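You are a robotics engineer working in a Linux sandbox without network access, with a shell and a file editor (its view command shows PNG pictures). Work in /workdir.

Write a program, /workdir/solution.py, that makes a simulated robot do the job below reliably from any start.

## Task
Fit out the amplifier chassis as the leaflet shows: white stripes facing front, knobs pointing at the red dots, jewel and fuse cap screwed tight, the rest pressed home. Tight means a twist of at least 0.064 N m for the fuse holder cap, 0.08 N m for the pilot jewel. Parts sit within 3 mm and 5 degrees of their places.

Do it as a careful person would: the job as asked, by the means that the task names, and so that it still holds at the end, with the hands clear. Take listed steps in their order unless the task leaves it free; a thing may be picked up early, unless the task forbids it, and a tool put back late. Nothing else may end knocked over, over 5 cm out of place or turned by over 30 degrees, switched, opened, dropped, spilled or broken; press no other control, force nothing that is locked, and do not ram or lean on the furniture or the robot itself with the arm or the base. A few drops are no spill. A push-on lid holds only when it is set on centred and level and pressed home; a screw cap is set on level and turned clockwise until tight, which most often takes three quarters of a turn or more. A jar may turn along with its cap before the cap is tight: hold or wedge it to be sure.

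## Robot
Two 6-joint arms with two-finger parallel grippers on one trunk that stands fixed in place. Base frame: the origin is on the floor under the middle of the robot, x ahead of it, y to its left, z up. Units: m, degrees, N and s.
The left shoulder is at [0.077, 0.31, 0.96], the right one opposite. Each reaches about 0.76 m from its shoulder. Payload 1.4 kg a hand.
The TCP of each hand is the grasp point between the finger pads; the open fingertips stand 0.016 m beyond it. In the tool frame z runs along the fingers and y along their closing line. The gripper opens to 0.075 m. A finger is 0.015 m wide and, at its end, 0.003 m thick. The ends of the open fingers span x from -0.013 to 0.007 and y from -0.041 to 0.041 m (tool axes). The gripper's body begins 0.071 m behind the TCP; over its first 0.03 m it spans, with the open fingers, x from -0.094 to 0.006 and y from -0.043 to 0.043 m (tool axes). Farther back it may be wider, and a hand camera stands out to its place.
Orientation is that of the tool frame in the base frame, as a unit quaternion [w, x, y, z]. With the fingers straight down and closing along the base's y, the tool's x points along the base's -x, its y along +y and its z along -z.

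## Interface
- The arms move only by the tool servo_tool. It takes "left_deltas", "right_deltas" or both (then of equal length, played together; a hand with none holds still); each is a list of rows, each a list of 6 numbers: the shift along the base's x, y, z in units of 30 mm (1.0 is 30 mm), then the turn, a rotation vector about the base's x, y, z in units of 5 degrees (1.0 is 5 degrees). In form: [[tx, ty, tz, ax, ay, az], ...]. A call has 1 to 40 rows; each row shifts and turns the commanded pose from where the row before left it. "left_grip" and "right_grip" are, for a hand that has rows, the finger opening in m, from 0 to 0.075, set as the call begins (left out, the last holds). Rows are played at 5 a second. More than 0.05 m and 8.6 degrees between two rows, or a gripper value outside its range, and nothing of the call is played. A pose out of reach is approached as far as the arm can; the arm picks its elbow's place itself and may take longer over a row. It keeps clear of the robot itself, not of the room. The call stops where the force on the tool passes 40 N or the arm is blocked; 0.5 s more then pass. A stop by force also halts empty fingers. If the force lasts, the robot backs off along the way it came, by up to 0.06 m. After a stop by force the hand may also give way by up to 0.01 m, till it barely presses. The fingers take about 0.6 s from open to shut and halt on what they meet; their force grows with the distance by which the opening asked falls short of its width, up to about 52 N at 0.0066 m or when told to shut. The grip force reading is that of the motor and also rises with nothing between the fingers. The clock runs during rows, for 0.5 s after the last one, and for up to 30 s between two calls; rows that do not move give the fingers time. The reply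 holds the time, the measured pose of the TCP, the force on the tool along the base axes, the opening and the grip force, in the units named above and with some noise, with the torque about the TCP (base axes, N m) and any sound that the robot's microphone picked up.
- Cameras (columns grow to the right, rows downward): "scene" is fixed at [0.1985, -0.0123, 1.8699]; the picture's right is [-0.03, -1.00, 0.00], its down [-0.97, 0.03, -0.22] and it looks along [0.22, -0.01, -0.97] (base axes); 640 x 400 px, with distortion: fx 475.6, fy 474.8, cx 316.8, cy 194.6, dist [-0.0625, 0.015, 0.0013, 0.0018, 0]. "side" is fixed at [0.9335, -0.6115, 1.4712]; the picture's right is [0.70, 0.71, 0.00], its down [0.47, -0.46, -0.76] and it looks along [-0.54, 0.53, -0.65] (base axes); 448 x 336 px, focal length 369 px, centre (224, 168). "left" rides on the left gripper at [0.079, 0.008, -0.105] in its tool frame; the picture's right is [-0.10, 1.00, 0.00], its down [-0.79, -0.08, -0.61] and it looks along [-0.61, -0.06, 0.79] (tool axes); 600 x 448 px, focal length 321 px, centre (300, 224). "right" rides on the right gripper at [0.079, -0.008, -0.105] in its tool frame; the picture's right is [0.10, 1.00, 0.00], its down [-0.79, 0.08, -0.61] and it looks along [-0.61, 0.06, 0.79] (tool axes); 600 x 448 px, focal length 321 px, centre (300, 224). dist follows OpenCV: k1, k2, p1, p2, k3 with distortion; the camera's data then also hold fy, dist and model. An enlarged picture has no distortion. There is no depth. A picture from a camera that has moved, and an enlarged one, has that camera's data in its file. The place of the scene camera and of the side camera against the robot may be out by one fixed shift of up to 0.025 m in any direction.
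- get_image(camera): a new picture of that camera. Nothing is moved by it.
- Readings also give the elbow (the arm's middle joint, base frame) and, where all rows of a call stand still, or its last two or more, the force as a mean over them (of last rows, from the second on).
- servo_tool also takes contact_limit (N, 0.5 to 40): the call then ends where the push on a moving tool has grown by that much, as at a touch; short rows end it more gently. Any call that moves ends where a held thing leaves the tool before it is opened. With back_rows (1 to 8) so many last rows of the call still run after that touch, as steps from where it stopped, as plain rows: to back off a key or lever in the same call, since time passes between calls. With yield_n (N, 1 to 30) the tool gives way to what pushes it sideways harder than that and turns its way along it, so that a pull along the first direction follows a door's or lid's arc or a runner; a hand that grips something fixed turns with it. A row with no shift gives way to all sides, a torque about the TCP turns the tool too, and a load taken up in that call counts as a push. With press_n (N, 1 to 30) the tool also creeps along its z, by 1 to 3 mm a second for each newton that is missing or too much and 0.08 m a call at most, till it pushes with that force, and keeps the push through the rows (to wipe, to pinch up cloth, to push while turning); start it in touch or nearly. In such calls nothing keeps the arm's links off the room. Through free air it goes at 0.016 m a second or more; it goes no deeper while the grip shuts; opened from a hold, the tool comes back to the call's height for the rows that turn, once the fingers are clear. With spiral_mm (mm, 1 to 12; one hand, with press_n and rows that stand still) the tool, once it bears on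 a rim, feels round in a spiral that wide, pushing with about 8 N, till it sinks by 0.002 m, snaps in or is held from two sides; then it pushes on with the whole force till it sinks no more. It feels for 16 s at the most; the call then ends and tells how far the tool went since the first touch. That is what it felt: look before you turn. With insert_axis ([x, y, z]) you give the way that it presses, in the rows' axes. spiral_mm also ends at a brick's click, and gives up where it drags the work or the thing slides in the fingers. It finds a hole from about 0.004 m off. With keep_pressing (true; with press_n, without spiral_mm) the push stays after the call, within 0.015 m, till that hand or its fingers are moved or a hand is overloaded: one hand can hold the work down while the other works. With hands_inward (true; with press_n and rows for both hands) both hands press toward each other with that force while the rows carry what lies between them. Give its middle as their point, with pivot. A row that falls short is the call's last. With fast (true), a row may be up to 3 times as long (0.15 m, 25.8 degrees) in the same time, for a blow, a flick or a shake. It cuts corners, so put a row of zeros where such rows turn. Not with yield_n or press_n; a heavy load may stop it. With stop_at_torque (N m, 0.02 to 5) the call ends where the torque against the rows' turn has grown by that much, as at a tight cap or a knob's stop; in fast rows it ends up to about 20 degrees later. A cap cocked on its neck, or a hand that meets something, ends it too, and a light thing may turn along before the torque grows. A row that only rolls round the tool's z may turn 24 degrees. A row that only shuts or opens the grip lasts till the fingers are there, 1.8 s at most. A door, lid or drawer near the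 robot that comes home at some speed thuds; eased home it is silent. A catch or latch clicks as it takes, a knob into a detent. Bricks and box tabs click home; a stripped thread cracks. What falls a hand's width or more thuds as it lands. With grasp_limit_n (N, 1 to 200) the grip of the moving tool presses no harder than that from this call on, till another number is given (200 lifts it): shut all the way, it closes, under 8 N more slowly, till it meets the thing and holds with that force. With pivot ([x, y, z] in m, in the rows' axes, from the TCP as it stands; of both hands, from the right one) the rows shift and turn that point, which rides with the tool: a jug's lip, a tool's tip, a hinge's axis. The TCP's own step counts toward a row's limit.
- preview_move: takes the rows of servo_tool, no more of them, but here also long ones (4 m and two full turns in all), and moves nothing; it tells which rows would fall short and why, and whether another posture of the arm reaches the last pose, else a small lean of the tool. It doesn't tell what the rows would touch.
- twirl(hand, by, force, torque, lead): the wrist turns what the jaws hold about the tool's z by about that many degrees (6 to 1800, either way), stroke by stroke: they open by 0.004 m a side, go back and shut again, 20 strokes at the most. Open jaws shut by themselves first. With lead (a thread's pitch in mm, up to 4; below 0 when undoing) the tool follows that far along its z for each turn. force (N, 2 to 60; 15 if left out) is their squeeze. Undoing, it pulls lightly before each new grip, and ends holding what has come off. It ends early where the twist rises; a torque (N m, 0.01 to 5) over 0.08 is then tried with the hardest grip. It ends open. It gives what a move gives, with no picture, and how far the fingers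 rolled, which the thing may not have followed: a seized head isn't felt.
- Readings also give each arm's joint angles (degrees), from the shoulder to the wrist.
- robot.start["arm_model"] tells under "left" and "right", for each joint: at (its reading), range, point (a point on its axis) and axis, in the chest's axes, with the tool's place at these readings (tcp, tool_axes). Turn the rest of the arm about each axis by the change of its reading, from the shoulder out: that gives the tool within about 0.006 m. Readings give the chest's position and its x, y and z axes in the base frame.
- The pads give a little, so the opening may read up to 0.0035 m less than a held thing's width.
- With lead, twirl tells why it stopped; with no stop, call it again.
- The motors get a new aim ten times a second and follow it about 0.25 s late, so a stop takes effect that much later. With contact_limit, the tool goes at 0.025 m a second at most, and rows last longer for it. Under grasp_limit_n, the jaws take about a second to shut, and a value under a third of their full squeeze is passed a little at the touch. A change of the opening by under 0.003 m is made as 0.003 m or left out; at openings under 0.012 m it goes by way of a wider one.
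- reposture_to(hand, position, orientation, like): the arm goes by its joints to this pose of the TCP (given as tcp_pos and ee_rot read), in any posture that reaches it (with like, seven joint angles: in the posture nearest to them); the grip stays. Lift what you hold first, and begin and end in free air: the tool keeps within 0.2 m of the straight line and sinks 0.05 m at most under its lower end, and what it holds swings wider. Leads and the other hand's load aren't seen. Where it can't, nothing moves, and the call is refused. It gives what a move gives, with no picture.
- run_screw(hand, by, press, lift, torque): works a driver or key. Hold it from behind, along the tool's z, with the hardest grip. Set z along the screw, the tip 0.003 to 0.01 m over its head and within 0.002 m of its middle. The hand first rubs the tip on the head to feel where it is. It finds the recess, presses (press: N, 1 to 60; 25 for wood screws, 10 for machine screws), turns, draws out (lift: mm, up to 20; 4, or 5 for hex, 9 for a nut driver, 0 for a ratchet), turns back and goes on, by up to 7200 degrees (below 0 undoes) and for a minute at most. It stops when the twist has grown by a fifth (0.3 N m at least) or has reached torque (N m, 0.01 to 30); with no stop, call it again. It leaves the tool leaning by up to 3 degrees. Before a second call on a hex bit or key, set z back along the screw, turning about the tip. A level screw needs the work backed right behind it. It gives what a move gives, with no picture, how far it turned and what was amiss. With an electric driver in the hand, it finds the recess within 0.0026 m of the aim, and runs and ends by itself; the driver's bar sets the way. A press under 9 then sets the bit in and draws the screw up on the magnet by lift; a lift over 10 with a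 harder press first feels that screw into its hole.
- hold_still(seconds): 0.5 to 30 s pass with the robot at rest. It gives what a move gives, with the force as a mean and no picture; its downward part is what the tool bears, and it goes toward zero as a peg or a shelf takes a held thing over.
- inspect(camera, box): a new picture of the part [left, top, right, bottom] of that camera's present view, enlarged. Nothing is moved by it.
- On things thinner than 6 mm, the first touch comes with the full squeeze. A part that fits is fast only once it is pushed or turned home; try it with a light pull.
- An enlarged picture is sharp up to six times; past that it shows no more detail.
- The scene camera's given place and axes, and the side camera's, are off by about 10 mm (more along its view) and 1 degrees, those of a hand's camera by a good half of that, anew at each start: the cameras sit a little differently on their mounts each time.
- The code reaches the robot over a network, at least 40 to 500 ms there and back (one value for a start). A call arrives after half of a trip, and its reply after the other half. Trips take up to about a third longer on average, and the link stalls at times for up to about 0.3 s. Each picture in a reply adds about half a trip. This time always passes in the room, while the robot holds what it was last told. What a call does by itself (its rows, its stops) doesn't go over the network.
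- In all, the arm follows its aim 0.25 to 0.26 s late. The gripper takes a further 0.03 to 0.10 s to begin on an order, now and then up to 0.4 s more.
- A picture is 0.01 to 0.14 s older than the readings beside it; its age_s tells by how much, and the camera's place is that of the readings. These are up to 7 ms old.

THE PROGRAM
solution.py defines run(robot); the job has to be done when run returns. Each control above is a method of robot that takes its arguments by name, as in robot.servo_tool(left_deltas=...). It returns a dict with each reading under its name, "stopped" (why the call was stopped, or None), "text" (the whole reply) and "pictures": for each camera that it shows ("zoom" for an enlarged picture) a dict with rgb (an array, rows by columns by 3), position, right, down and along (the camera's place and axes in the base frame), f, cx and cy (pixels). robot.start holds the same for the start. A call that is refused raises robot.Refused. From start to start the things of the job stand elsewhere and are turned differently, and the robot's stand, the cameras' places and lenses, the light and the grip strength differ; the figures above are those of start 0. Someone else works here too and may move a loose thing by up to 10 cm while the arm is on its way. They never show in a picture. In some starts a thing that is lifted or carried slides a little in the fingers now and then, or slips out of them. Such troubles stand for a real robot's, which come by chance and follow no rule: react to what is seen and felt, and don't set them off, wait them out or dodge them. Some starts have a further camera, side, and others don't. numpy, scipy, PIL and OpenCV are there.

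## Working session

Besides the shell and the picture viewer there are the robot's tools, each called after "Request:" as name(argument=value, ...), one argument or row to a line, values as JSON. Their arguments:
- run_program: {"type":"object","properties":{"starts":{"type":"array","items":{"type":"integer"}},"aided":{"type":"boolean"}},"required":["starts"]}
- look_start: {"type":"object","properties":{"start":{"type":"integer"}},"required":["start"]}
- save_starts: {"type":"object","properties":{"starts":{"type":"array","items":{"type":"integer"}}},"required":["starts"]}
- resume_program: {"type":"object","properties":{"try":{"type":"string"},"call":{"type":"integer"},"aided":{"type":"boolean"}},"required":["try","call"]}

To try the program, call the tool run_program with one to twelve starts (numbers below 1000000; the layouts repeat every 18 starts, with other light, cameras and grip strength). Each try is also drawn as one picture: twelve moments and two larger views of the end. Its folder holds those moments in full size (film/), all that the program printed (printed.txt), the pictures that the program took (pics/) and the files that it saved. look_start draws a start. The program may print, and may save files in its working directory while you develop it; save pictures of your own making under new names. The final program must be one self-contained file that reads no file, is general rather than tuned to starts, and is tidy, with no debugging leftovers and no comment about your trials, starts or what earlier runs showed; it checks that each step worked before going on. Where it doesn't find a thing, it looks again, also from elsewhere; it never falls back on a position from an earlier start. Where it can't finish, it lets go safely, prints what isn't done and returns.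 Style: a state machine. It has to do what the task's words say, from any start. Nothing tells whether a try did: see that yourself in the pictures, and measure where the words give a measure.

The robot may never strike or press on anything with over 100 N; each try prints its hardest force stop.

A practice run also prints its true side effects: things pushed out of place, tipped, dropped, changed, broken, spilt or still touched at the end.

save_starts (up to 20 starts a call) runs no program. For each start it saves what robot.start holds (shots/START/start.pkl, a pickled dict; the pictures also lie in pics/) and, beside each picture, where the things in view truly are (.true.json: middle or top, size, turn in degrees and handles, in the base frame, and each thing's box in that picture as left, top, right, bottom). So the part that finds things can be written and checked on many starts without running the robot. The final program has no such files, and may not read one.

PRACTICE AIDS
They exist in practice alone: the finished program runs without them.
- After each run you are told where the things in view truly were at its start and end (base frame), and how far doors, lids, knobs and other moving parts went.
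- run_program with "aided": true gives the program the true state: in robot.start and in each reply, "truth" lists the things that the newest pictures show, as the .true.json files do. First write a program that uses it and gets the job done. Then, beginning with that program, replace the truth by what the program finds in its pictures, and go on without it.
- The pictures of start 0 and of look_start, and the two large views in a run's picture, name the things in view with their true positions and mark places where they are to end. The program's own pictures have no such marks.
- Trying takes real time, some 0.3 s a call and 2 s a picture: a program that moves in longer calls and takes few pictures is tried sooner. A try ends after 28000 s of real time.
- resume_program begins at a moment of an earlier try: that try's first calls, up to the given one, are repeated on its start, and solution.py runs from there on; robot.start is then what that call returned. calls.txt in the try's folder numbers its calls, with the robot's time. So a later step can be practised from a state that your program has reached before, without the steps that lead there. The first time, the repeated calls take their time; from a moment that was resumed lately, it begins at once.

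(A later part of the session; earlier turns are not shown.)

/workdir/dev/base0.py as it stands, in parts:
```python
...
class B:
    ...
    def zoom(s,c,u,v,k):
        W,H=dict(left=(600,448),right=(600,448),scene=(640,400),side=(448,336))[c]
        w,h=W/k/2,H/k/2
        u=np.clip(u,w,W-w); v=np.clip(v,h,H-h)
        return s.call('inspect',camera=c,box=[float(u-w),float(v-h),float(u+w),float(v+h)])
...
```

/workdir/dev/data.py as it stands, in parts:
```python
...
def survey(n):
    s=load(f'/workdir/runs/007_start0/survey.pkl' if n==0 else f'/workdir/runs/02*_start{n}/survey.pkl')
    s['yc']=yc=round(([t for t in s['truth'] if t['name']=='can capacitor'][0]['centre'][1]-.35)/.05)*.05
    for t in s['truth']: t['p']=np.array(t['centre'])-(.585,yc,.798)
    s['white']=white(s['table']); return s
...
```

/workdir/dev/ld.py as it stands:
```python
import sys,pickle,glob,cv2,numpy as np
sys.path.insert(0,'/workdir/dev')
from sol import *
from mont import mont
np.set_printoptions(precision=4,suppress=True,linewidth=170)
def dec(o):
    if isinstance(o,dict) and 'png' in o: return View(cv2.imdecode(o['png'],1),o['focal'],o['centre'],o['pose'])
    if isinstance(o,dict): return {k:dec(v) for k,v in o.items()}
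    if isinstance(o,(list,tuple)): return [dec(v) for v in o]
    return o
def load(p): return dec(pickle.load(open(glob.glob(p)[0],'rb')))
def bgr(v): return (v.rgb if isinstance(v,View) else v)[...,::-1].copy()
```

View /workdir/dev/v/a.png

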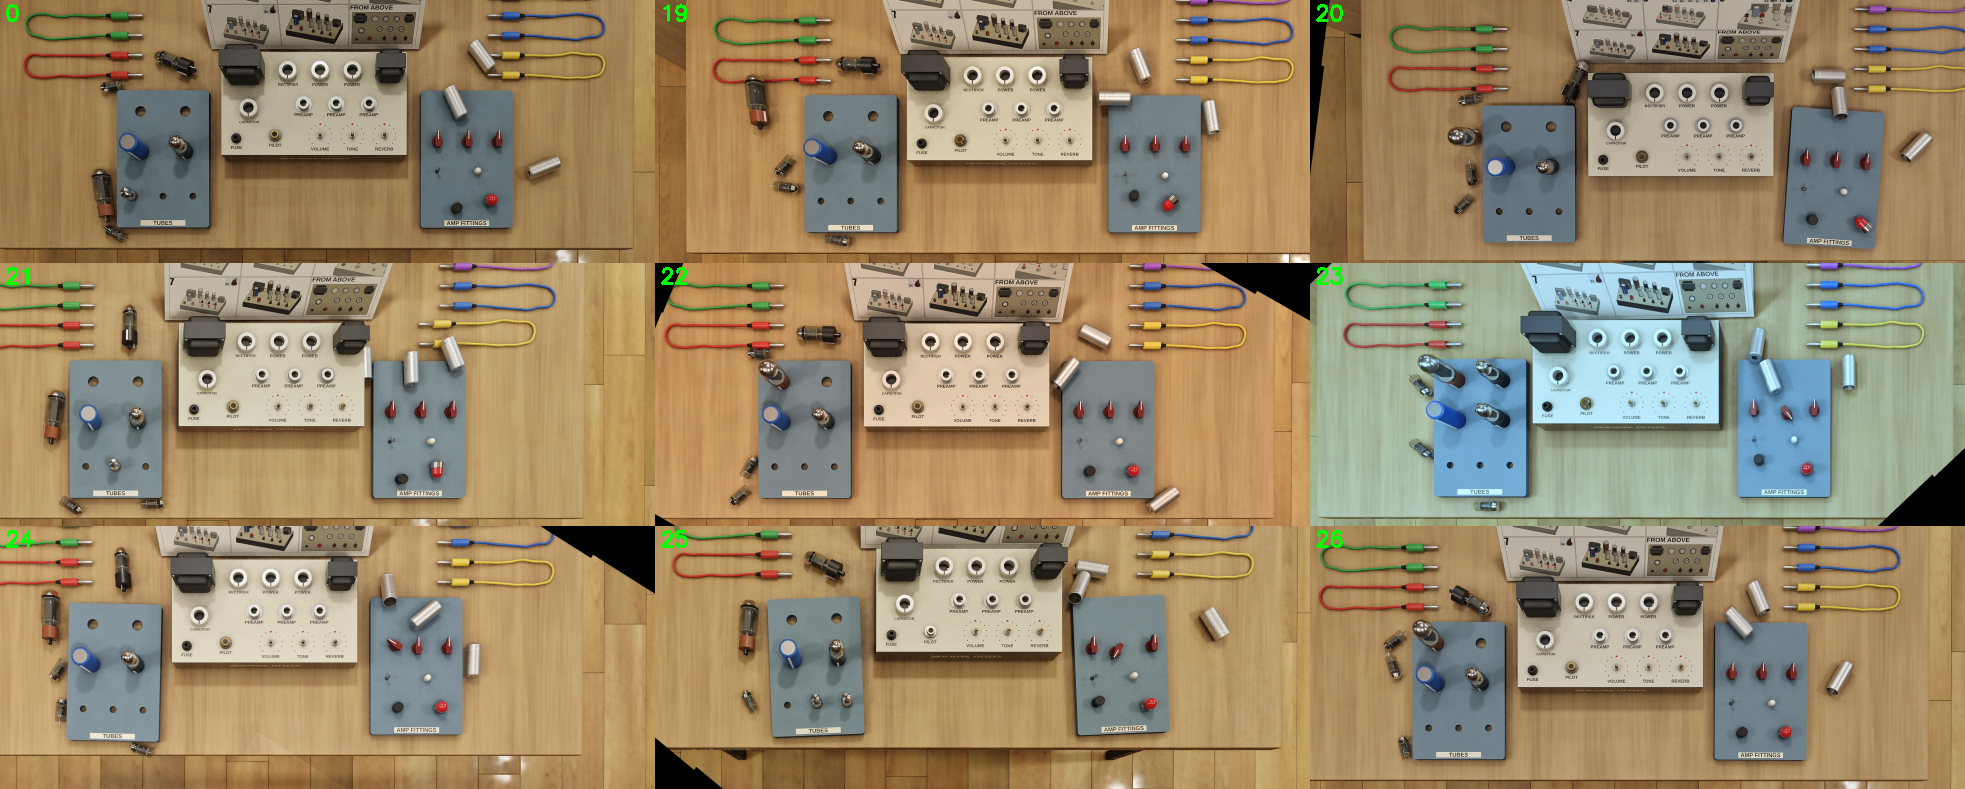

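```bash
cd /workdir; for r in 018 019 020 021 022; do echo == $r; cut -c1-260 runs/${r}_start0/trace.txt | grep -v '^settle' | head -48; done
```

```text
== 018
tilt0 zig7 per2 F1.0 off(0, 0) hover err [ 0.6 -0.8  0.9] scan [-0.1  1.5 -0.5] then [-0.2  0.8 -1.3] IN
pre ramp 2.5:2.9 5:1.7 rest 3.1 lean [ 0.  0. -5.]
pull 2.5 rise 0.7
shut #139 t=171.1 w=33.9 gf=51.7 F=[-0.7  0.8  0.8] M=[-0.02, 0.03, 0.03] p=[-81.9 349.9   5.4] aim-read=[ 0.5 -0.7  0.2  0.   0.2 -0.2] 
lifted #140 t=172.2 w=33.9 gf=51.6 F=[ 0.   0.7 -3.2] M=[0.03, -0.04, 0.04] p=[-87.2 348.2  31.9] aim-read=[ 5.6  1.   8.4  0.5 -1.4  0. ] 
yaw 0
tilt0 zig7 per2 F1.0 off(0, 0) hover err [ 1.  -0.6 -1.1] scan [-1.2  1.1  7.3] then [-1.4  0.2  6.7] IN
  wiggle [-13.1 125.4   8.9]
  wiggle [-13.7 125.1   7.6]
yaw -35
tilt0 zig7 per2 F1.0 off(0, 0) hover err [-0.6  0.3 -0.8] scan [-2.4  0.1  7.2] then [-2.4 -0.4  6.7] IN
  wiggle [-15.  124.9   8.5]
  wiggle [-15.1 125.2   8.2]
yaw 0
tilt0 zig7 per2 F1.0 off(0, 0) hover err [0.4 0.2 0.4] scan [-2.6  1.2  7.5] then [-2.7 -0.4  6.7] IN
  wiggle [-15.2 125.    8.5]
  wiggle [-15.4 125.9   7.6]
yaw 25
tilt0 zig7 per2 F1.0 off(0, 0) hover err [-0.6  0.1  1.1] scan [-1.8  0.2  7.2] then [-2.  -0.2  7.1] IN
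  wiggle [-14.4 125.4   8.8]
  wiggle [-14.6 125.2   8.1]
yaw -50
tilt0 zig7 per2 F1.0 off(0, 0) hover err [-0.4  0.7 -0.8] scan [-2.7  0.5  7.1] then [-3.   0.2  6.7] IN
  wiggle [-14.9 126.2   8.5]
  wiggle [-14.7 128.1   8.1]
yaw 0
tilt0 zig7 per2 F1.0 off(0, 0) hover err [ 0.5 -1.1  1. ] scan [-3.2  1.3  7.6] then [-3.2  0.4  7.1] IN
  wiggle [-15.3 125.8   8.7]
  wiggle [-15.6 125.6   8. ]
tilt0 zig7 per2 F1.0 off(0, 0) hover err [0.3 0.3 0.4] scan [-3.3  1.7  7.3] then [-3.4  0.3  6.6] IN
   >>> # 215 ['heard: snap']
cap F27 [  9.45  -2.7  -27.  ] #215 t=301.9 w=33.7 gf=51.6 F=[-6.9  1.3 22. ] M=[0.26, 0.15, 0.08] p=[-14.3 127.1  52.9] aim-read=[-79.9  17.9 -95.5   4.3  19.4  -0.2] heard: snap
cap ramp 3:8.1 5:7.4 7:5.5 9:4.2 11:3.7 13:2.7 15:2.5 17:1.7 19:0.7 21:0.4 23:-0.0 25:-0.5 27:-4.5 rest 0.6 lean [  9.45  -2.7  -27.  ]
   truth {'name': 'can capacitor', 'centre': [0.573, 0.175, 0.839], 'size': [0.035, 0.035, 0.08], 'yaw': -98.0, 'tilt': 0, 'foot_top_z': [0.799, 0.879]}
pull 4 rise 0.5
   truth {'name': 'can capacitor', 'centre': [0.573, 0.175, 0.839], 'size': [0.035, 0.035, 0.08], 'yaw': -98.0, 'tilt': 1, 'foot_top_z': [0.799, 0.879]}
   truth {'name': 'can capacitor', 'centre': [0.573, 0.175, 0.839], 'size': [0.035, 0.035, 0.08], 'yaw': -98.0, 'tilt': 1, 'foot_top_z': [0.799, 0.879]}
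== 019
shut #119 t=141.5 w=19.6 gf=51.7 F=[-0.4  0.6  1.6] M=[0.01, 0.0, -0.01] p=[-171.8  364.5  -11.1] aim-read=[-0.7 -0.6 -0.6 -0.2  0.3 -0. ] 
lifted #120 t=142.7 w=19.6 gf=51.6 F=[-0.1 -0.7 -2.8] M=[0.03, -0.04, -0.02] p=[-173.5  363.6   20.7] aim-read=[ 1.6  1.4  3.2  0.2 -0.5  0. ] 
tilt0 zig7 per2 F1.0 off(0, 0) hover err [ 0.4 -0.6 -0.1] scan [-1.2  0.5 -0.5] then [-0.3 -1.  -1.3] IN
sink 2.0 2.3
pull 2.5 rise 1.9
preamp ramp 3:2.3/(3,-108.0,1) 6:1.3/(3,-108.0,1) rest 3.1 (3, -108.0, 1) lean [ 0.  0. -6.]
pull 2.5 rise 1.3
pull 4 rise 5.0
tilt0 zig7 per2 F1.0 off(0, 0) hover err [1.1 0.5 0.6] scan [-1.1 -0.2 -0.9] then [-0.3  0.3 -1.2] IN
sink 2.4
preamp ramp 6:1.1/(3,-109.0,0) 12:-0.3/(3,-109.0,0) 18:-1.5/(3,-109.0,1) 24:-3.1/(3,-109.0,1) rest 2.7 (3, -109.0, 1) lean [  9.6  -3.6 -24. ]
pull 2.5 rise 1.7
pull 4 rise 18.5
tilt0 zig7 per2 F1.0 off(0, 0) hover err [0.7 0.5 0.8] scan [-0.4  1.  -1.2] then [-0.1 -0.5 -1.5] IN
shut #175 t=208.9 w=27.4 gf=52.2 F=[-0.4  0.   0.8] M=[0.01, 0.04, -0.03] p=[-82.1 260.1   3.3] aim-read=[ 1.8 -0.4 -0.1 -0.   0.3  0. ] 
lifted #176 t=210.1 w=27.4 gf=52.5 F=[-0.2 -0.4 -1.7] M=[0.03, -0.04, 0.01] p=[-85.8 259.9  33. ] aim-read=[ 3.8 -0.3  5.2  0.1 -0.9 -0. ] 
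tilt0 zig7 per2 F1.0 off(0, 0) hover err [ 0.5  0.1 -0. ] scan [-1.   0.2  3.2] then [ 0.3  0.2 -1.3] IN
sink -0.2 0.0
tilt0 zig7 per2 F1.0 off(0, 0) hover err [-0.4 -0.5 -1.1] scan [-1.   0.6  5.3] then [-1.1  0.  -1.3] IN
sink 0.1 0.1
power ramp 4:-0.7/(1,-89.0,0) 6:-1.4/(1,-89.0,0) 8:-2.0/(1,-89.0,0) 10:-2.5/(1,-89.0,0) 12:-3.0/(1,-89.0,0) 14:-3.3/(1,-89.0,0) 16:-3.7/(1,-89.0,0) 18:-3.9/(1,-89.0,0) 20:-4.6/(1,-89.0,0) 22:-5.0/(1,-89.0,0) 24:-4.7/(1,-89.0,0) 26:-4.0/(1,-89.0,0) rest 0.5 (1,
pull 3 rise 4.9
tilt0 zig7 per2 F1.0 off(0, 0) hover err [-0.1  0.3 -1.1] scan [-0.4 -0.2  3.4] then [ 0.7 -0.6 -1.4] IN
shut #237 t=289.3 w=10.8 gf=52.6 F=[-0.8 -0.2 -0.4] M=[0.01, -0.01, 0.02] p=[-128.1 -326.1  -23.1] aim-read=[-0.1  0.6  0.7 -0.1 -0.1 -0.3] 
lifted #238 t=290.5 w=10.8 gf=52.5 F=[-0.2  0.1 -1.7] M=[0.0, -0.04, -0.01] p=[-129.9 -326.     9.2] aim-read=[ 1.8  0.5  2.8 -0.1 -0.2  0. ] 
tilt0 zig7 per2 F1.0 off(0, 0) hover err [-1.9  0.8 -5.3] scan [-0.2 -0.4  3.1] then [ 1.  -0.3  0.5] IN
sink 0.7 1.0
   >>> # 269 ['heard: snap']
bulb F21 [  5.25   5.25 -21.  ] #270 t=317.5 w=10.7 gf=52.1 F=[-2.4 -4.4 20.2] M=[-0.01, 0.02, 0.04] p=[-70.   71.8  22.5] aim-read=[ -56.9  -50.3 -117.5  -12.9   14.2    0.3] heard: snap
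bulb ramp 3:1.3/(2,-56.0,1) 5:-0.0/(2,-57.0,1) 7:-1.0/(2,-57.0,1) 9:-1.7/(2,-57.0,1) 11:-2.2/(2,-57.0,1) 13:-2.7/(2,-57.0,1) 15:-3.7/(2,-57.0,1) 17:-3.9/(2,-57.0,1) 19:-4.7/(2,-57.0,1) 21:-5.6/(1,-57.0,1) rest 0.3 (1, -58.0, 1) lean [  5.25   5.25 -21.  ]
pull 3 rise 1.3
shut #285 t=332.8 w=5.2 gf=52.2 F=[-0.4 -0.6  1.1] M=[-0.01, 0.02, -0.01] p=[-127.5 -245.7  -21.4] aim-read=[-1.9  1.2  0.2  0.   0.2 -0.1] 
lifted #286 t=333.9 w=5.2 gf=51.8 F=[ 0.8 -0.5 -0.5] M=[0.03, -0.04, -0.05] p=[-128.6 -246.7    9.4] aim-read=[ 0.9  1.6  4.3  0.  -0.4 -0. ] 
tilt0 zig7 per2 F1.0 off(0, 0) hover err [-1.9  1.4 -3.9] scan [-0.1 -1.4  8.7] then [ 0.4 -1.4  4.9] IN
sink 2.4 0.2 -2.3 -3.9 -5.2 -5.3
too much 25
fuse ramp 3:-6.7/(-5,-59.0,1) 5:-7.7/(-6,-59.0,1) 7:-9.5/(-6,-59.0,1) 9:-9.4/(-6,-59.0,1) 11:-10.5/(-6,-58.0,1) 13:-10.9/(-6,-58.0,1) 15:-11.4/(-6,-58.0,1) 17:-12.1/(-6,-58.0,1) 19:-12.8/(-6,-58.0,1) 21:-13.3/(-6,-58.0,1) 23:-12.2/(-6,-58.0,2) rest -4.8 (-4, -
pull 3 rise 6.2
tilt0 zig7 per2 F1.0 off(0, 0) hover err [-0.8  1.1 -3.9] scan [ 0.8 -0.6  5.5] then [ 0.6 -0.7  0.8] IN
sink -1.1 -2.4 -2.4
shut #346 t=394.9 w=11.0 gf=51.9 F=[-0.5  0.2  0.3] M=[0.04, -0.05, 0.0] p=[ -73.  -245.   -20.4] aim-read=[ 0.7  0.3  0.6 -0.2  0.3  0.1] 
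lifted #347 t=396.0 w=11.0 gf=52.1 F=[ 0.9 -0.5 -1. ] M=[0.06, -0.03, -0.01] p=[ -74.  -244.8    9.9] aim-read=[ 0.9 -0.   4.8  0.1 -0.5 -0.1] 
tilt0 zig7 per2 F1.0 off(0, 0) hover err [-0.3  0.2 -1.1] scan [ 1.5 -1.   3.9] then [ 2.7 -2.5  4.1] IN
sink 8.3
too much 27
knob ramp 3:7.8/(9,-88.0,0) 5:7.3/(9,-88.0,0) 7:6.4/(9,-88.0,0) 9:5.6/(9,-88.0,1) 11:4.8/(9,-88.0,1) 13:4.1/(9,-88.0,0) 15:3.5/(9,-88.0,1) 17:1.3/(4,-90.0,9) 19:0.8/(3,-90.0,11) 21:0.1/(3,-90.0,11) 23:-0.5/(3,-90.0,11) 25:0.2/(3,-90.0,11) rest 6.6 (4, -90.0, 1
pull 3 rise 16.1
tilt0 zig7 per2 F1.0 off(0, 0) hover err [-0.8 -0.2 -2.8] scan [-3.   1.1  8.9] then [-3.1  1.1  8.9] --
== 020
tilt0 zig7 per2 F1.0 off(0, 0) hover err [ 0.6 -0.8  0.9] scan [-0.1  1.5 -0.5] then [-0.1  0.3 -1.3] IN
sink 2.3
 shove [  0.  -0. -10.] give [-0.   4.   2.7  8.4 -0.  -0.1] rows 7 stop=None #129 t=158.7 w=19.6 gf=52.3 F=[0.7 0.3 1.7] M=[0.02, 0.04, 0.0] p=[-1.4 19.5 40.1] aim-read=[-2.   0.2 -3.4  0.3  0.6 -0.2] 
t: 158.7
(3, -104.0, 0) [-1.7 19.8  3.4]
 shove [  0.  -0. -14.] give [-0.   5.6  3.7 11.7 -0.1 -0.2] rows 7 stop=None #131 t=160.9 w=19.6 gf=52.0 F=[ 1.6  0.5 -0.5] M=[0.02, -0.07, 0.0] p=[-2.3 19.8 39.9] aim-read=[-1.5  0.7 -4.1  0.3  1.3 -0.4] 
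t: 160.9
(3, -104.0, 1) [-2.3 20.   3.2]
 shove [  0.  -0. -18.] give [-0.   7.2  4.8 15.  -0.1 -0.2] rows 7 stop=None #133 t=163.0 w=19.6 gf=52.4 F=[-3.3  1.4  0.2] M=[0.0, -0.06, -0.03] p=[-2.7 19.8 39.8] aim-read=[-1.7  0.8 -4.9  0.3  1.7 -0.7] 
t: 163.0
(3, -104.0, 1) [-2.6 20.1  3.1]
 shove [  3.9  -1.7 -24. ] give [-0.   9.1  5.3 14.6 -0.1 -0.2] rows 7 stop=None #135 t=165.0 w=19.5 gf=51.8 F=[ 2.  -0.3  0.8] M=[-0.03, 0.02, 0.01] p=[-2.4 18.9 40.1] aim-read=[-2.2  2.  -5.8  0.5  1.9 -0.5] 
t: 165.0
(3, -104.0, 1) [-2.1 19.1  3.4]
   >>> # 137 ['heard: snap']
 shove [  9.3  -4.1 -28. ] give [-0.  10.   4.9 10.2 -0.1 -0.1] rows 7 stop=None #137 t=167.1 w=19.6 gf=52.2 F=[ 0.8  0.2 -1. ] M=[-0.22, -0.19, -0.04] p=[-3.  17.8 38.6] aim-read=[-1.7  1.3 -4.3  0.5  0.7 -0.7] heard: snap
t: 167.1
(2, -103.0, 0) [-3.4 18.   2. ]
t: 167.1
left_tcp_pos: [0.5859, 0.0695, 0.8334]
left_ee_rot: [0.389, 0.209, 0.894, -0.079]
left_ft_force: [0.8, 0.2, -1.0]
left_wrist_torque: [-0.22, -0.19, -0.04]
left_grip_width: 0.0196
left_gripper_force: 52.2
left_joint angles: [23.6, 44.8, 0.0, 86.8, 1.7, 89.3, -2.3]
left_elbow: [0.2489, 0.2172, 1.147]
right_tcp_pos: [0.5114, -0.0816, 0.98]
right_ee_rot: [0.188, -0.399, 0.859, 0.259]
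right_ft_force: [-1.6, 0.0, -1.6]
right_wrist_torque: [-0.04, -0.03, 0.01]
right_grip_width: 0.075
right_gripper_force: 0.0
right_joint angles: [17.6, 46.6, 0.0, 42.6, 70.7, 57.8, -26.4]
right_elbow: [0.2619, -0.2359, 1.141]
left joints allow a turn about the tool's z of: [110.0, -120.0]
chest position: [-0.0001, -0.0001, 0.9599]
chest axes: [[1.0, 0.0, 0.0], [0.0, 1.0, 0.0], [0.0, 0.0, 1.0]]
heard: snap
pull 3 rise 1.0
pull 5 rise 1.4
== 021
fuse shut #432 t=494.3 w=5.3 gf=51.9 F=[ 1.4 -0.7  1.9] M=[0.1, 0.05, 0.01] p=[-73.2 146.7  25.2] aim-read=[-13.1  -0.1 -16.7  -2.2   2.    1.4] 
fuse shoves 12:-11.5/(-12,-33.0,1) 16:-12.0/(-12,-33.0,1) 20:-12.5/(-12,-33.0,1) 24:-11.4/(-12,-32.0,1) 28:-9.9/(-10,-32.0,2)stoppedinrow8(righthand):thearmwasblocked(handontheotherarm);thecommandedposeisnowthemeasuredone give [ 0.2 12.9  7.7 22.8  2.3  0.8]
shut #453 t=517.2 w=19.7 gf=51.9 F=[ 1.2 -0.3  0.4] M=[-0.03, -0.02, -0.01] p=[ -68.2 -305.7  -24.6] aim-read=[ 8.   4.1 19.  -0.8 -3.1 -0.3] stops so far: 1
lifted #454 t=518.4 w=19.7 gf=52.2 F=[ 0.4 -0.3 -1.8] M=[-0.04, -0.05, -0.01] p=[ -79.2 -307.6  -10.1] aim-read=[10.7  2.7 21.2 -0.5 -3.4 -0.5] stops so far: 1
   truth {'name': 'pointer knob', 'centre': [0.535, 0.015, 0.806], 'size': [0.021, 0.033, 0.018], 'yaw': 153.0, 'tilt': 108, 'foot_top_z': [0.789, 0.822]}
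   truth {'name': 'pointer knob', 'centre': [0.517, -0.257, 0.779], 'size': [0.021, 0.033, 0.018], 'yaw': -89.0, 'tilt': 3, 'foot_top_z': [0.769, 0.789]}
expected [ 0.5128 -0.2573  0.7692]
tilt0 zig7 per2 F1.0 off(0, 0) hover err [ 0.1  1.1 -0.7] scan [-0.7  1.2  4.5] then [-0.9  0.3  0.3] IN
sink 3.4 3.4
   >>> # 472 ['heard: snap']
knob shoves 12:3.3/(4,-90.0,1) 16:3.1/(4,-90.0,1) 20:2.0/(3,-90.0,1) give [0.1 6.7 4.  9.5 5.4 0.7]
shut #485 t=562.4 w=18.3 gf=51.9 F=[-0.3 -0.4  0.6] M=[-0.01, 0.04, -0.02] p=[-194.5 -282.8  -23.7] aim-read=[ 6.4  2.1 14.4 -0.4 -2.7 -0.1] stops so far: 1
lifted #486 t=563.6 w=18.1 gf=51.7 F=[-2.  -0.4 -1.2] M=[0.02, -0.02, 0.05] p=[-204.4 -284.7   -6.7] aim-read=[ 9.7  2.4 18.7 -0.  -3.5 -0.4] stops so far: 1
   truth {'name': 'can capacitor', 'centre': [0.503, 0.4, 0.786], 'size': [0.035, 0.035, 0.08], 'yaw': -90.0, 'tilt': 0, 'foot_top_z': [0.746, 0.826]}
   truth {'name': 'fuse holder cap', 'centre': [0.4, 0.157, 0.75], 'size': [0.019, 0.019, 0.02], 'yaw': 116.0, 'tilt': 0, 'foot_top_z': [0.74, 0.76]}
shut #503 t=585.7 w=22.4 gf=51.6 F=[-0.3 -0.2  2.1] M=[-0.02, -0.01, -0.04] p=[-181.8 -349.7  -24.2] aim-read=[ 3.   1.9 13.1  0.2 -1.9 -0.3] stops so far: 1
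lifted #504 t=586.9 w=22.4 gf=51.9 F=[-0.5 -0.3 -1.1] M=[-0.02, -0.02, 0.05] p=[-192.1 -349.9   -7.1] aim-read=[10.3  0.7 18.5 -0.1 -3.7 -0.2] stops so far: 1
   truth {'name': 'pilot jewel', 'centre': [0.403, 0.102, 0.756], 'size': [0.024, 0.024, 0.032], 'yaw': -51.0, 'tilt': 0, 'foot_top_z': [0.74, 0.772]}
shut #521 t=613.5 w=18.1 gf=52.5 F=[-0.8  0.3  0.8] M=[-0.02, 0.01, -0.03] p=[-192.4  100.9  -36.8] aim-read=[-1.1 -6.3  3.9 -0.6  1.4  0.1] stops so far: 1
lifted #522 t=614.7 w=18.1 gf=52.0 F=[-1.4  0.  -1.4] M=[-0.01, -0.05, -0.05] p=[-194.6  105.3   -9.2] aim-read=[ 1.9 -5.   7.5 -0.7  0.9  0. ] stops so far: 1
tilt0 zig7 per2 F1.0 off(0, 0) hover err [-0.7 -0.6  1.5] scan [-0.5  1.6  2.3] then [-0.6  1.5  2. ] IN
sink 7.0
(7, 120.0, 0)
range -95 120 use -40.0 40.0
holder cap 0 grip 8 11.0 18.7 turned -40 0.49/0.05 1.01/0.05 1.44/0.01 z 6.9 (7, 80.0, 0)
holder cap 1 grip 8 11.6 18.9 turned -80 -0.13/0.07 0.59/0.06 1.38/0.06 z 1.8 (7, 3.0, 0)
holder cap 2 grip 8 7.7 18.7 turned -80 -0.08/0.04 0.61/0.09 1.48/0.03 z 4.0 (7, -76.0, 0)
holder cap 3 grip 8 11.2 19.0 turned -80 -0.16/0.08 0.63/0.04 1.83/0.05 z 3.0 (6, -155.0, 0)
holder cap 4 grip 8 9.7 18.9 turned -80 -0.05/0.05 0.67/0.08 1.80/0.03 z 3.1 (6, 127.0, 0)
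holder cap 5 grip 8 11.3 18.7 turned -80 -0.08/0.03 0.62/0.04 1.64/0.03 z 2.1 (6, 48.0, 0)
holder cap 6 grip 8 10.5 19.0 turned -80 -0.10/0.10 0.67/0.07 1.90/0.05 z 2.5 (6, -29.0, 0)
holder cap 7 grip 12 15.6 18.5 turned -80 -0.10/0.01 0.55/0.07 1.92/0.04 z 2.9 (5, -107.0, 0)
holder cap 8 grip 16 14.0 18.8 turned -80 -0.10/0.04 0.63/0.05 1.95/0.02 z 2.7 (5, 173.0, 0)
holder cap 9 grip 24 19.6 18.5 turned -80 -0.07/0.09 0.65/0.05 1.86/0.05 z 3.1 (5, 96.0, 0)
holder cap 10 grip 36 35.4 18.1 turned -80 -0.09/0.07 0.74/0.03 1.97/0.05 z 2.8 (5, 15.0, 0)
holder cap 11 grip 52 52.1 18.3 turned -80 -0.03/0.02 0.66/0.05 1.87/-0.02 z 2.9 (5, -63.0, 0)
shut #625 t=753.7 w=22.1 gf=52.2 F=[ 1.5 -0.9  0.7] M=[-0.01, -0.08, 0.01] p=[-193.1   40.8  -38. ] aim-read=[-1.3 -5.6  2.9 -1.   1.3 -0.2] stops so far: 1
lifted #626 t=754.9 w=22.1 gf=51.9 F=[-1.1  0.2 -1.6] M=[-0.04, -0.04, 0.04] p=[-196.    46.5  -11.2] aim-read=[ 2.5 -6.3  8.2 -0.7  0.5  0.1] stops so far: 1
tilt0 zig7 per2 F1.0 off(0, 0) hover err [ 0.1 -0.7  0.7] scan [-0.8  1.8  1.5] then [-0.8  1.6  1.4] IN
sink 6.3
(7, -37.0, 0)
range -100 105 use -40.0 40.0
jewel 0 grip 8 11.2 22.6 turned -40 0.51/0.04 1.26/0.06 2.35/0.05 z 5.8 (7, -77.0, 0)
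jewel 1 grip 8 10.7 23.1 turned -80 -0.35/0.05 0.53/0.06 2.57/0.05 z 2.5 (7, -156.0, 0)
jewel 2 grip 8 10.9 22.9 turned -80 -0.38/0.00 0.53/0.05 2.34/0.07 z 1.3 (7, 126.0, 0)
jewel 3 grip 8 6.9 22.7 turned -80 -0.22/0.10 0.64/0.04 2.18/0.05 z 1.2 (6, 43.0, 0)
jewel 4 grip 8 7.5 22.8 turned -80 -0.43/0.01 0.55/0.06 2.53/0.06 z 1.4 (6, -48.0, 0)
jewel 5 grip 8 10.7 23.1 turned -80 -0.31/0.04 0.60/0.07 2.19/0.03 z 1.9 (6, -128.0, 0)
== 022
shut #117 t=136.4 w=5.2 gf=52.1 F=[-0.2  0.6  1.4] M=[-0.02, -0.02, 0.01] p=[-131.2 -246.9  -14.6] aim-read=[-0.5  0.8 -0.6 -0.  -0.1 -0.1] 
lifted #118 t=137.6 w=5.2 gf=51.9 F=[ 0.4  0.9 -1.6] M=[0.01, -0.05, 0.0] p=[-132.7 -247.1   17.7] aim-read=[ 1.3  0.9  2.7  0.1 -0.2  0.1] 
tilt0 zig7 per2 F1.0 off(0, 0) hover err [-0.1  0.7  1.3] scan [ 0.1 -0.4 16.5] then [-0.1 -1.   8.3] IN
sink -11.4 -13.1 -13.0
sink -13.2
fuse shoves 16:-11.8/(-12,-58.0,1) 20:-12.2/(-12,-58.0,2) 24:-13.8/(-12,-58.0,1) 28:-13.4/(-12,-58.0,1)stoppedinrow8(righthand):thearmwasblocked;thecommandedposeisnowthemeasuredone give [ 0.2 12.9  7.7 22.9  1.6  0.3]
reposture 0.700000000000017 [ 0.    -0.8   -1.    -0.762  1.662  0.3  ] t: 167.9
left_tcp_pos: [0.0877, 0.6406, 1.0885]
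left_ee_rot: [0.228, -0.642, 0.701, 0.209]
left_ft_force: [-0.3, 0.0, -0.7]
left_wrist_torque: [0.01, -0.01, 0.01]
left_grip_width: 0.075
left_gripper_f
shut #148 t=176.3 w=18.1 gf=52.0 F=[-1.3 -0.4  1. ] M=[0.01, -0.01, 0.0] p=[-199.1 -283.4  -21.1] aim-read=[ 0.4  0.4 -0.3 -0.1 -0.2  0.1] stops so far: 1
lifted #149 t=177.5 w=18.1 gf=51.5 F=[ 2.1  1.5 -2.1] M=[0.01, -0.03, 0.04] p=[-201.1 -283.7   11. ] aim-read=[ 2.1 -0.2  2.9  0.2 -0.2 -0.1] stops so far: 1
shut #164 t=196.9 w=22.6 gf=51.9 F=[-0.4 -0.5  0.7] M=[0.03, 0.0, 0.04] p=[-184.1 -351.1  -20.8] aim-read=[ 0.8  0.9  0.7  0.1  0.2 -0.1] stops so far: 1
lifted #165 t=198.1 w=22.6 gf=52.5 F=[ 1.5 -0.9 -2.6] M=[-0.01, -0.06, 0.04] p=[-186.3 -350.8   11.3] aim-read=[ 2.2 -0.8  3.   0.1 -0.5 -0.2] stops so far: 1
src (-0.18999999999999995, 0.10099999999999999, -0.058)
shut #183 t=227.2 w=18.1 gf=52.2 F=[0.5 0.8 0.9] M=[0.01, 0.03, 0.0] p=[-191.8  102.4  -35.9] aim-read=[ 1.1 -0.6 -0.5 -0.1 -0.1 -0.2] stops so far: 1
lifted #184 t=228.3 w=18.1 gf=52.1 F=[-1.  -0.8 -3.7] M=[-0.02, -0.04, 0.05] p=[-195.4  104.2   -5.5] aim-read=[ 3.4 -2.4  4.6 -0.2 -0.4 -0. ] stops so far: 1
tilt0 zig7 per2 F1.0 off(0, 0) hover err [-0.6  0.3  0.5] scan [-0.2 -0.4  2.4] then [-0.2 -0.7  2. ] IN
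sink 7.1
range -95 120 use -65.0 65.0
holder cap 0 t 245 grip 8 11.3 18.8 turned None M [-0.02, 0.06, 0.05] lag 0.2 z 6.5 (7, 59.0, 0) 
holder cap 1 t 255 grip 8 9.0 18.5 turned 131.0 M [0.04, 0.02, 0.06] lag -0.1 z 6.0 (7, -72.0, 0) 
holder cap 2 t 266 grip 8 10.8 18.8 turned 129.0 M [0.06, -0.19, 0.1] lag 0.3 z 7.0 (6, 159.0, 0) 
holder cap 3 t 277 grip 8 10.7 18.9 turned 130.0 M [-0.01, -0.06, 0.04] lag 0.1 z 6.4 (6, 29.0, 0) 
holder cap 4 t 288 grip 8 8.6 18.5 turned 131.0 M [0.02, 0.04, 0.02] lag 0.3 z 7.0 (5, -102.0, 0) 
holder cap 5 t 298 grip 8 11.2 18.8 turned 129.0 M [0.0, -0.11, 0.03] lag 0.1 z 5.7 (5, 129.0, 0) 
holder cap 6 t 309 grip 8 11.1 18.9 turned 130.0 M [-0.01, -0.04, 0.05] lag -0.2 z 6.7 (5, -1.0, 0) 
holder cap 7 t 320 grip 8 8.5 18.5 turned 131.0 M [-0.01, -0.1, 0.05] lag 0.0 z 6.6 (4, -132.0, 0) 
holder cap 8 t 331 grip 8 10.1 19.0 turned 104.0 M [-0.01, 0.01, 0.16] lag 0.6 z 6.4 (4, 124.0, 0) 
holder cap 9 t 342 grip 8 8.8 19.0 turned 0.0 M [0.05, 0.06, 0.12] lag 0.8 z 6.1 (4, 124.0, 0) 
holder cap 10 t 353 grip 8 9.7 19.1 turned 0.0 M [0.04, -0.08, 0.1] lag 0.8 z 5.1 (4, 124.0, 0) 
holder cap 11 t 364 grip 12 11.5 19.2 turned 0.0 M [0.04, 0.02, 0.13] lag 0.9 z 5.1 (4, 124.0, 0) 
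holder cap 12 t 374 grip 18 15.9 18.8 turned 0.0 M [0.05, 0.03, 0.16] lag 1.1 z 6.4 (4, 124.0, 0) 
holder cap 13 t 385 grip 26 26.9 18.5 turned 0.0 M [0.02, 0.01, 0.16] lag 1.3 z 6.3 (4, 124.0, 0) 
holder cap 14 t 396 grip 38 32.2 18.4 turned 0.0 M [0.01, 0.05, 0.28] lag 1.5 z 7.6 (4, 124.0, 0) 
holder cap 15 t 406 grip 52 52.3 18.3 turned 0.0 M [0.12, -0.02, 0.42] lag 2.6 z 7.5 (4, 124.0, 0) 
src (-0.19099999999999995, 0.039999999999999994, -0.058)
shut #282 t=417.8 w=22.6 gf=52.0 F=[-1.   1.   0.3] M=[0.0, -0.01, 0.02] p=[-194.2   41.5  -39.1] aim-read=[ 2.8  0.9 -1.1 -0.  -0.7 -0.1] stops so far: 1
lifted #283 t=419.0 w=22.6 gf=52.1 F=[-0.3  0.8 -1.4] M=[0.0, -0.06, 0.02] p=[-197.1   42.7   -7.1] aim-read=[ 3.2 -0.7  2.9 -0.4 -0.7 -0. ] stops so far: 1
tilt0 zig7 per2 F1.0 off(0, 0) hover err [-1.4  0.8 -1.3] scan [ 0.  -0.2  2.7] then [-0.2 -0.1  2.4] IN
sink 6.8 7.0
range -95 100 use -65.0 65.0
jewel 0 t 437 grip 8 11.5 22.6 turned None M [-0.01, -0.08, 0.05] lag 0.4 z 6.5 (7, -105.0, 0) 
jewel 1 t 448 grip 8 10.7 23.1 turned 129.0 M [0.0, -0.12, 0.05] lag 0.3 z 5.0 (7, 126.0, 0) 
jewel 2 t 460 grip 8 10.9 23.1 turned 130.0 M [-0.02, -0.07, 0.07] lag 0.3 z 4.6 (6, -4.0, 0) 
```

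```bash
cd /workdir; ls runs/003_start0/pics | head -40; ls dev/v; sed -n 1,60p dev/x14.py | cut -c1-260
```

```text
a.png
b.png
c.png
m0.png
m1.png
m2.png
def run(robot):
    robot=Logged(robot); S=load_state('019_start0/end',robot); robot.n=S['n']; B,A=S['arms']
    C=Solid.cylinder; st=dict(cap=C(shift(-.082,.35,TRAY),.018,0,.07),pre=C(shift(-.002,-.043),.011,0,.06),pw=C(shift(.06,.05),.016,0,.09),bulb=C(shift(-.062,.075),.006,0,.027))
    solids=lambda:CHASSIS+LOOSE+list(st.values())
    D=shift(-.068,.15,-.012)@turn(2,47*DEG); T=D@shift(z=.0285)@aimed(0,50*DEG)@shift(x=-.002,z=-.0165+.004)
    A.grip(.02); go(A,T@shift(z=-.04),solids()); A.glide(T@shift(z=-.003)); A.settle(T,.6*MM,4); A.grip(0,2); say(A,'fuse shut'); G=invert(A.tool)@D
    snap(B.camera,D[:3,3]+(0,0,.03),.025,'fuse regrip'); shoves(A,B,G,D[:3,3]+(0,0,.025),'fuse'); snap(B.camera,D[:3,3]+(0,0,.03),.025,'fuse pressed'); release(A,.02)
    try:
        G=pick(A,shift(-.06,-.305,-.042),0,40,.013,.03,solids(),.011); truth(robot,'knob'); trace('expected',(A.tool@G)[:3,3]+(.585,.05,.798))
        D=shift(-.062,-.136,.004); go(A,shift(z=.03)@D@invert(G),solids(),load=rod(G,.01,0,.018))
        observe(B,(-.06,-.13,.02),solids(),150*DEG,d=(.3,.5)); snap(B.camera,D[:3,3]+(0,0,.025),.03,'hover')
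        est=insert(A,G,D,.0095); sink(A,G,D,est); snap(B.camera,D[:3,3]+(0,0,.015),.03,'in'); shoves(A,B,G,D[:3,3]+(0,0,.008),'knob'); snap(B.camera,D[:3,3]+(0,0,.015),.03,'pressed')
    except Trouble as e: trace('trouble',e)
    release(A,.03); snap(B.camera,D[:3,3]+(0,0,.015),.03,'left'); go(B,park(B),solids())
    for name,src,dst,s,w,L in (('cap',(-.197,-.283,-.042),(-.19,.10,TABLE),.014,.035,.02),('jewel',(-.182,-.35,-.042),(-.19,.04,TABLE),.014,.04,.032)):
        G=pick(A,shift(*src)@turn(2,10*DEG),0,25,s,w,solids(),.007); put(A,G,shift(*dst)@turn(2,50*DEG),w,solids(),rod(G,.011,0,L)); truth(robot,name)
    observe(A,(-.065,.11,.02),solids(),-130*DEG); A,B=B,A
    S.update(n=robot.n); save_state('relay',S)
    for name,src,dst,s,w,L in (('holder cap',(-.19,.10,TABLE),(-.068,.15,.005),.014,.03,.02),('jewel',(-.19,.04,TABLE),(-.062,.075,.005),.012,.036,.032)):
        try:
            G=pick(A,shift(*src)@turn(2,-30*DEG),0,20,s,w+.006,solids(),.008); D=shift(*dst)@turn(2,-22*DEG)
            go(A,shift(z=.035)@D@invert(G),solids(),load=rod(G,.01,0,L)); est=insert(A,G,D,.005); sink(A,G,D,est); snap(B.camera,D[:3,3]+(0,0,.015),.03,'in'); trace(tz(B,D[:3,3],name))
            D[2,3]=(A.tool@G)[2,3]
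            strokes(A,B,D,G,w,12,name,lambda s:[8,8,8,8,8,8,8,12,16,24,36,52][s],span=80)
        except Trouble as e: trace('trouble',e)
        release(A,w); snap(B.camera,D[:3,3]+(0,0,.015),.03,'left')ls: cannot access 'runs/003_start0/pics': No such file or directory
```

```bash
cd /workdir; ls runs/003_start0 runs/022_start0 runs/024_start35; ls pics | head; ls start0/pics; du -sh runs; df -h . | tail -1; cat start0/pics/000_side.json | head -30
```

```text
runs/003_start0:
calls.txt
film
film.png
log.pkl
printed.txt
solution.py

runs/022_start0:
calls.txt
film
film.png
pics
printed.txt
shots.pkl
solution.py
trace.txt

runs/024_start35:
calls.txt
film
film.png
pics
printed.txt
solution.py
survey.pkl
trace.txt
000_left.json
000_left.png
000_right.json
000_right.png
000_scene.json
000_scene.png
000_side.json
000_side.png
1.1G	runs
/dev/vda        252G  2.8G   79G   4% /
{"position": [0.9335, -0.6115, 1.4712], "right": [0.7016, 0.7126, 0.0], "down": [0.4661, -0.4589, -0.7564], "along": [-0.539, 0.5307, -0.6541], "f": 368.9, "cx": 224.0, "cy": 168.0, "age_s": 0.039}
```

```bash
cd /workdir/dev; cat > g1.py <<'E'
from data import *
for n in (19,22,26,31):
    s=survey(n); print(n,[ (c['name'][:8],c['view'].rgb.shape) for c in s['close']][:3], s.keys())
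E
python3 g1.py; ls -la ../pics | head
```

```text
19 [('mains fu', (397, 640, 3)), ('rectifie', (397, 640, 3)), ('power tu', (397, 640, 3))] dict_keys(['base', 'table', 'close', 'truth', 'yc', 'white'])
22 [('mains fu', (397, 640, 3)), ('rectifie', (397, 640, 3)), ('power tu', (397, 640, 3))] dict_keys(['base', 'table', 'close', 'truth', 'yc', 'white'])
26 [('mains fu', (397, 640, 3)), ('rectifie', (397, 640, 3)), ('power tu', (397, 640, 3))] dict_keys(['base', 'table', 'close', 'truth', 'yc', 'white'])
31 [('mains fu', (397, 640, 3)), ('rectifie', (397, 640, 3)), ('power tu', (397, 640, 3))] dict_keys(['base', 'table', 'close', 'truth', 'yc', 'white'])
total 8
drwxr-xr-x 2 agent agent 4096 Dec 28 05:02 .
drwxr-xr-x 9 agent agent 4096 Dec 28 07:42 ..
```

```bash
cd /workdir; cat runs/003_start0/solution.py | head -50; ls runs/004_start0 runs/004_start0/pics 2>/dev/null | head -30
```

```text
import numpy as np, cv2, pickle, time, os, sys
from scipy.spatial.transform import Rotation as Ro
np.set_printoptions(precision=4,suppress=True,linewidth=160)
def qR(q): return Ro.from_quat([q[1],q[2],q[3],q[0]]).as_matrix()
def Rq(R):
    q=Ro.from_matrix(R).as_quat(); return [q[3],q[0],q[1],q[2]]
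R0=np.diag([-1.,1,-1])
def tool(yaw,pitch,roll=0): return Ro.from_euler('ZY',[yaw,-pitch],degrees=True).as_matrix()@R0@Ro.from_euler('z',roll,degrees=True).as_matrix()
class B:
    def __init__(s,robot):
        s.r=robot; s.last=robot.start; s.log=[]
        s.cmd={h:s.pose(h) for h in('left','right')}
    def pose(s,h): return np.array(s.last[h+'_tcp_pos']),qR(s.last[h+'_ee_rot'])
    def call(s,name,**k):
        t=time.time(); r=getattr(s.r,name)(**k)
        if 'left_tcp_pos' in r: s.last=r
        s.log.append((name,k,r,time.time()-t)); return r
    def goto(s,h,p,R,grip=None,speed=1.0,hold=2,**k):
        p0,Rc=s.cmd[h]; d=np.array(p)-p0; w=Ro.from_matrix(R@Rc.T).as_rotvec(degrees=True)
        n=int(max(1,np.ceil(max(np.linalg.norm(d)/0.03,np.linalg.norm(w)/6)/speed)))
        rows=[list(np.r_[d/n/0.03,w/n/5])]*n+[[0]*6]*hold
        if grip is not None: k[h+'_grip']=grip
        while rows:
            r=s.call('servo_tool',**{h+'_deltas':rows[:40]},**k); rows=rows[40:]
        s.cmd[h]=(np.array(p,float),R)
        pm,Rm=s.pose(h)
        print(h,'t',r['t'],'cmd',np.array(p),'err mm',(pm-p)*1e3,'deg',Ro.from_matrix(Rm@R.T).as_rotvec(degrees=True),'F',r[h+'_ft_force'],'q',r[h+'_joint angles'],'w',r[h+'_grip_width'],r['stopped'],list(r.get('pictures',{})),round(s.log[-1][3],2))
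        return r
    def zoom(s,c,u,v,k):
        W,H=dict(left=(600,448),right=(600,448),scene=(640,400),side=(448,336))[c]
        w,h=W/k/2,H/k/2
        u=np.clip(u,w,W-w); v=np.clip(v,h,H-h)
        return s.call('inspect',camera=c,box=[float(u-w),float(v-h),float(u+w),float(v+h)])
    def save(s): pickle.dump((s.r.start,s.log),open('log.pkl','wb'))
def proj(c,P):
    d=np.array(P)-c['position']; return c['cx']+c['f']*d@c['right']/(d@c['along']), c['cy']+c['f']*d@c['down']/(d@c['along'])
def run(robot):
    b=B(robot)
    print(os.getcwd(), sys.version)
    for i in range(3):
        r=b.goto('left',*b.cmd['left'])
    print(r['text'])
    def look(h,P,k):
        c=b.call('get_image',camera=h)['pictures'][h]
        for p in P:
            b.zoom(h,*proj(c,p),k); print('  zoom',len(b.log),round(b.log[-1][3],2))
    b.goto('left',[0.40,0.36,0.88],tool(0,10))
    look('left',[[.413,.415,.779],[.415,.473,.758],[.339,.452,.75],[.503,.4,.786],[.503,.31,.79]],3)
    b.goto('left',[0.47,0.33,0.88],tool(0,35))
    look('left',[[.503,.4,.786],[.503,.31,.79]],3)
runs/004_start0:
calls.txt
film
film.png
log.pkl
pics
printed.txt
solution.py

runs/004_start0/pics:
000_left.json
000_left.png
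000_right.json
000_right.png
000_scene.json
000_scene.png
000_side.json
000_side.png
003_zoom.json
003_zoom.png
004_zoom.json
004_zoom.png
005_zoom.json
005_zoom.png
006_zoom.json
006_zoom.png
007_zoom.json
007_zoom.png
008_zoom.json
008_zoom.png
```

```bash
cd /workdir; python3 - <<'E'
import glob,cv2,numpy as np
fs=sorted(glob.glob('runs/00[3-6]*/pics/*zoom.png')); print(len(fs))
ims=[cv2.resize(cv2.imread(f),(160,100)) for f in fs[:96]]
for i,im in enumerate(ims): cv2.putText(im,str(i),(2,14),0,.5,(0,255,0),1)
while len(ims)%12: ims.append(ims[0]*0)
cv2.imwrite('dev/v/a.png',np.vstack([np.hstack(ims[i:i+12]) for i in range(0,len(ims),12)]))
E
```

```text
129
```

View /workdir/dev/v/a.png

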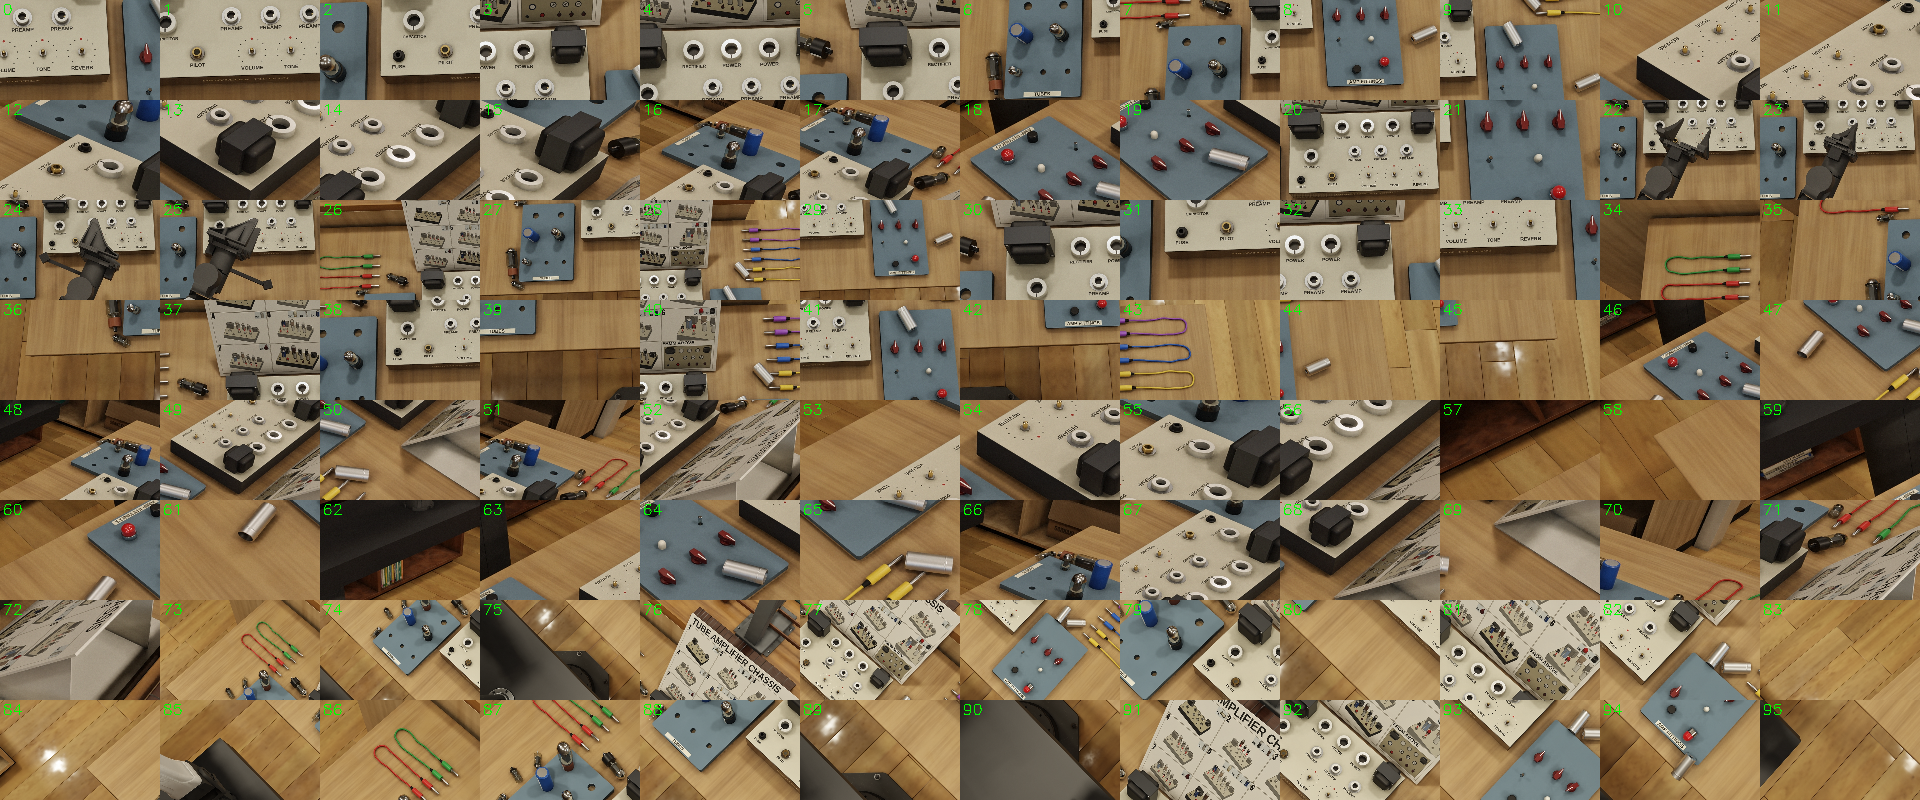

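```bash
cd /workdir; python3 - <<'E'
import glob,cv2,numpy as np,pickle
fs=sorted(glob.glob('runs/00[3-6]*/pics/*zoom.png'))
ims=[cv2.resize(cv2.imread(fs[i]),(800,500)) for i in (26,28,37,40)]
cv2.imwrite('dev/v/a.png',np.vstack([np.hstack(ims[:2]),np.hstack(ims[2:])]))
E
```

```text
(no output)
```

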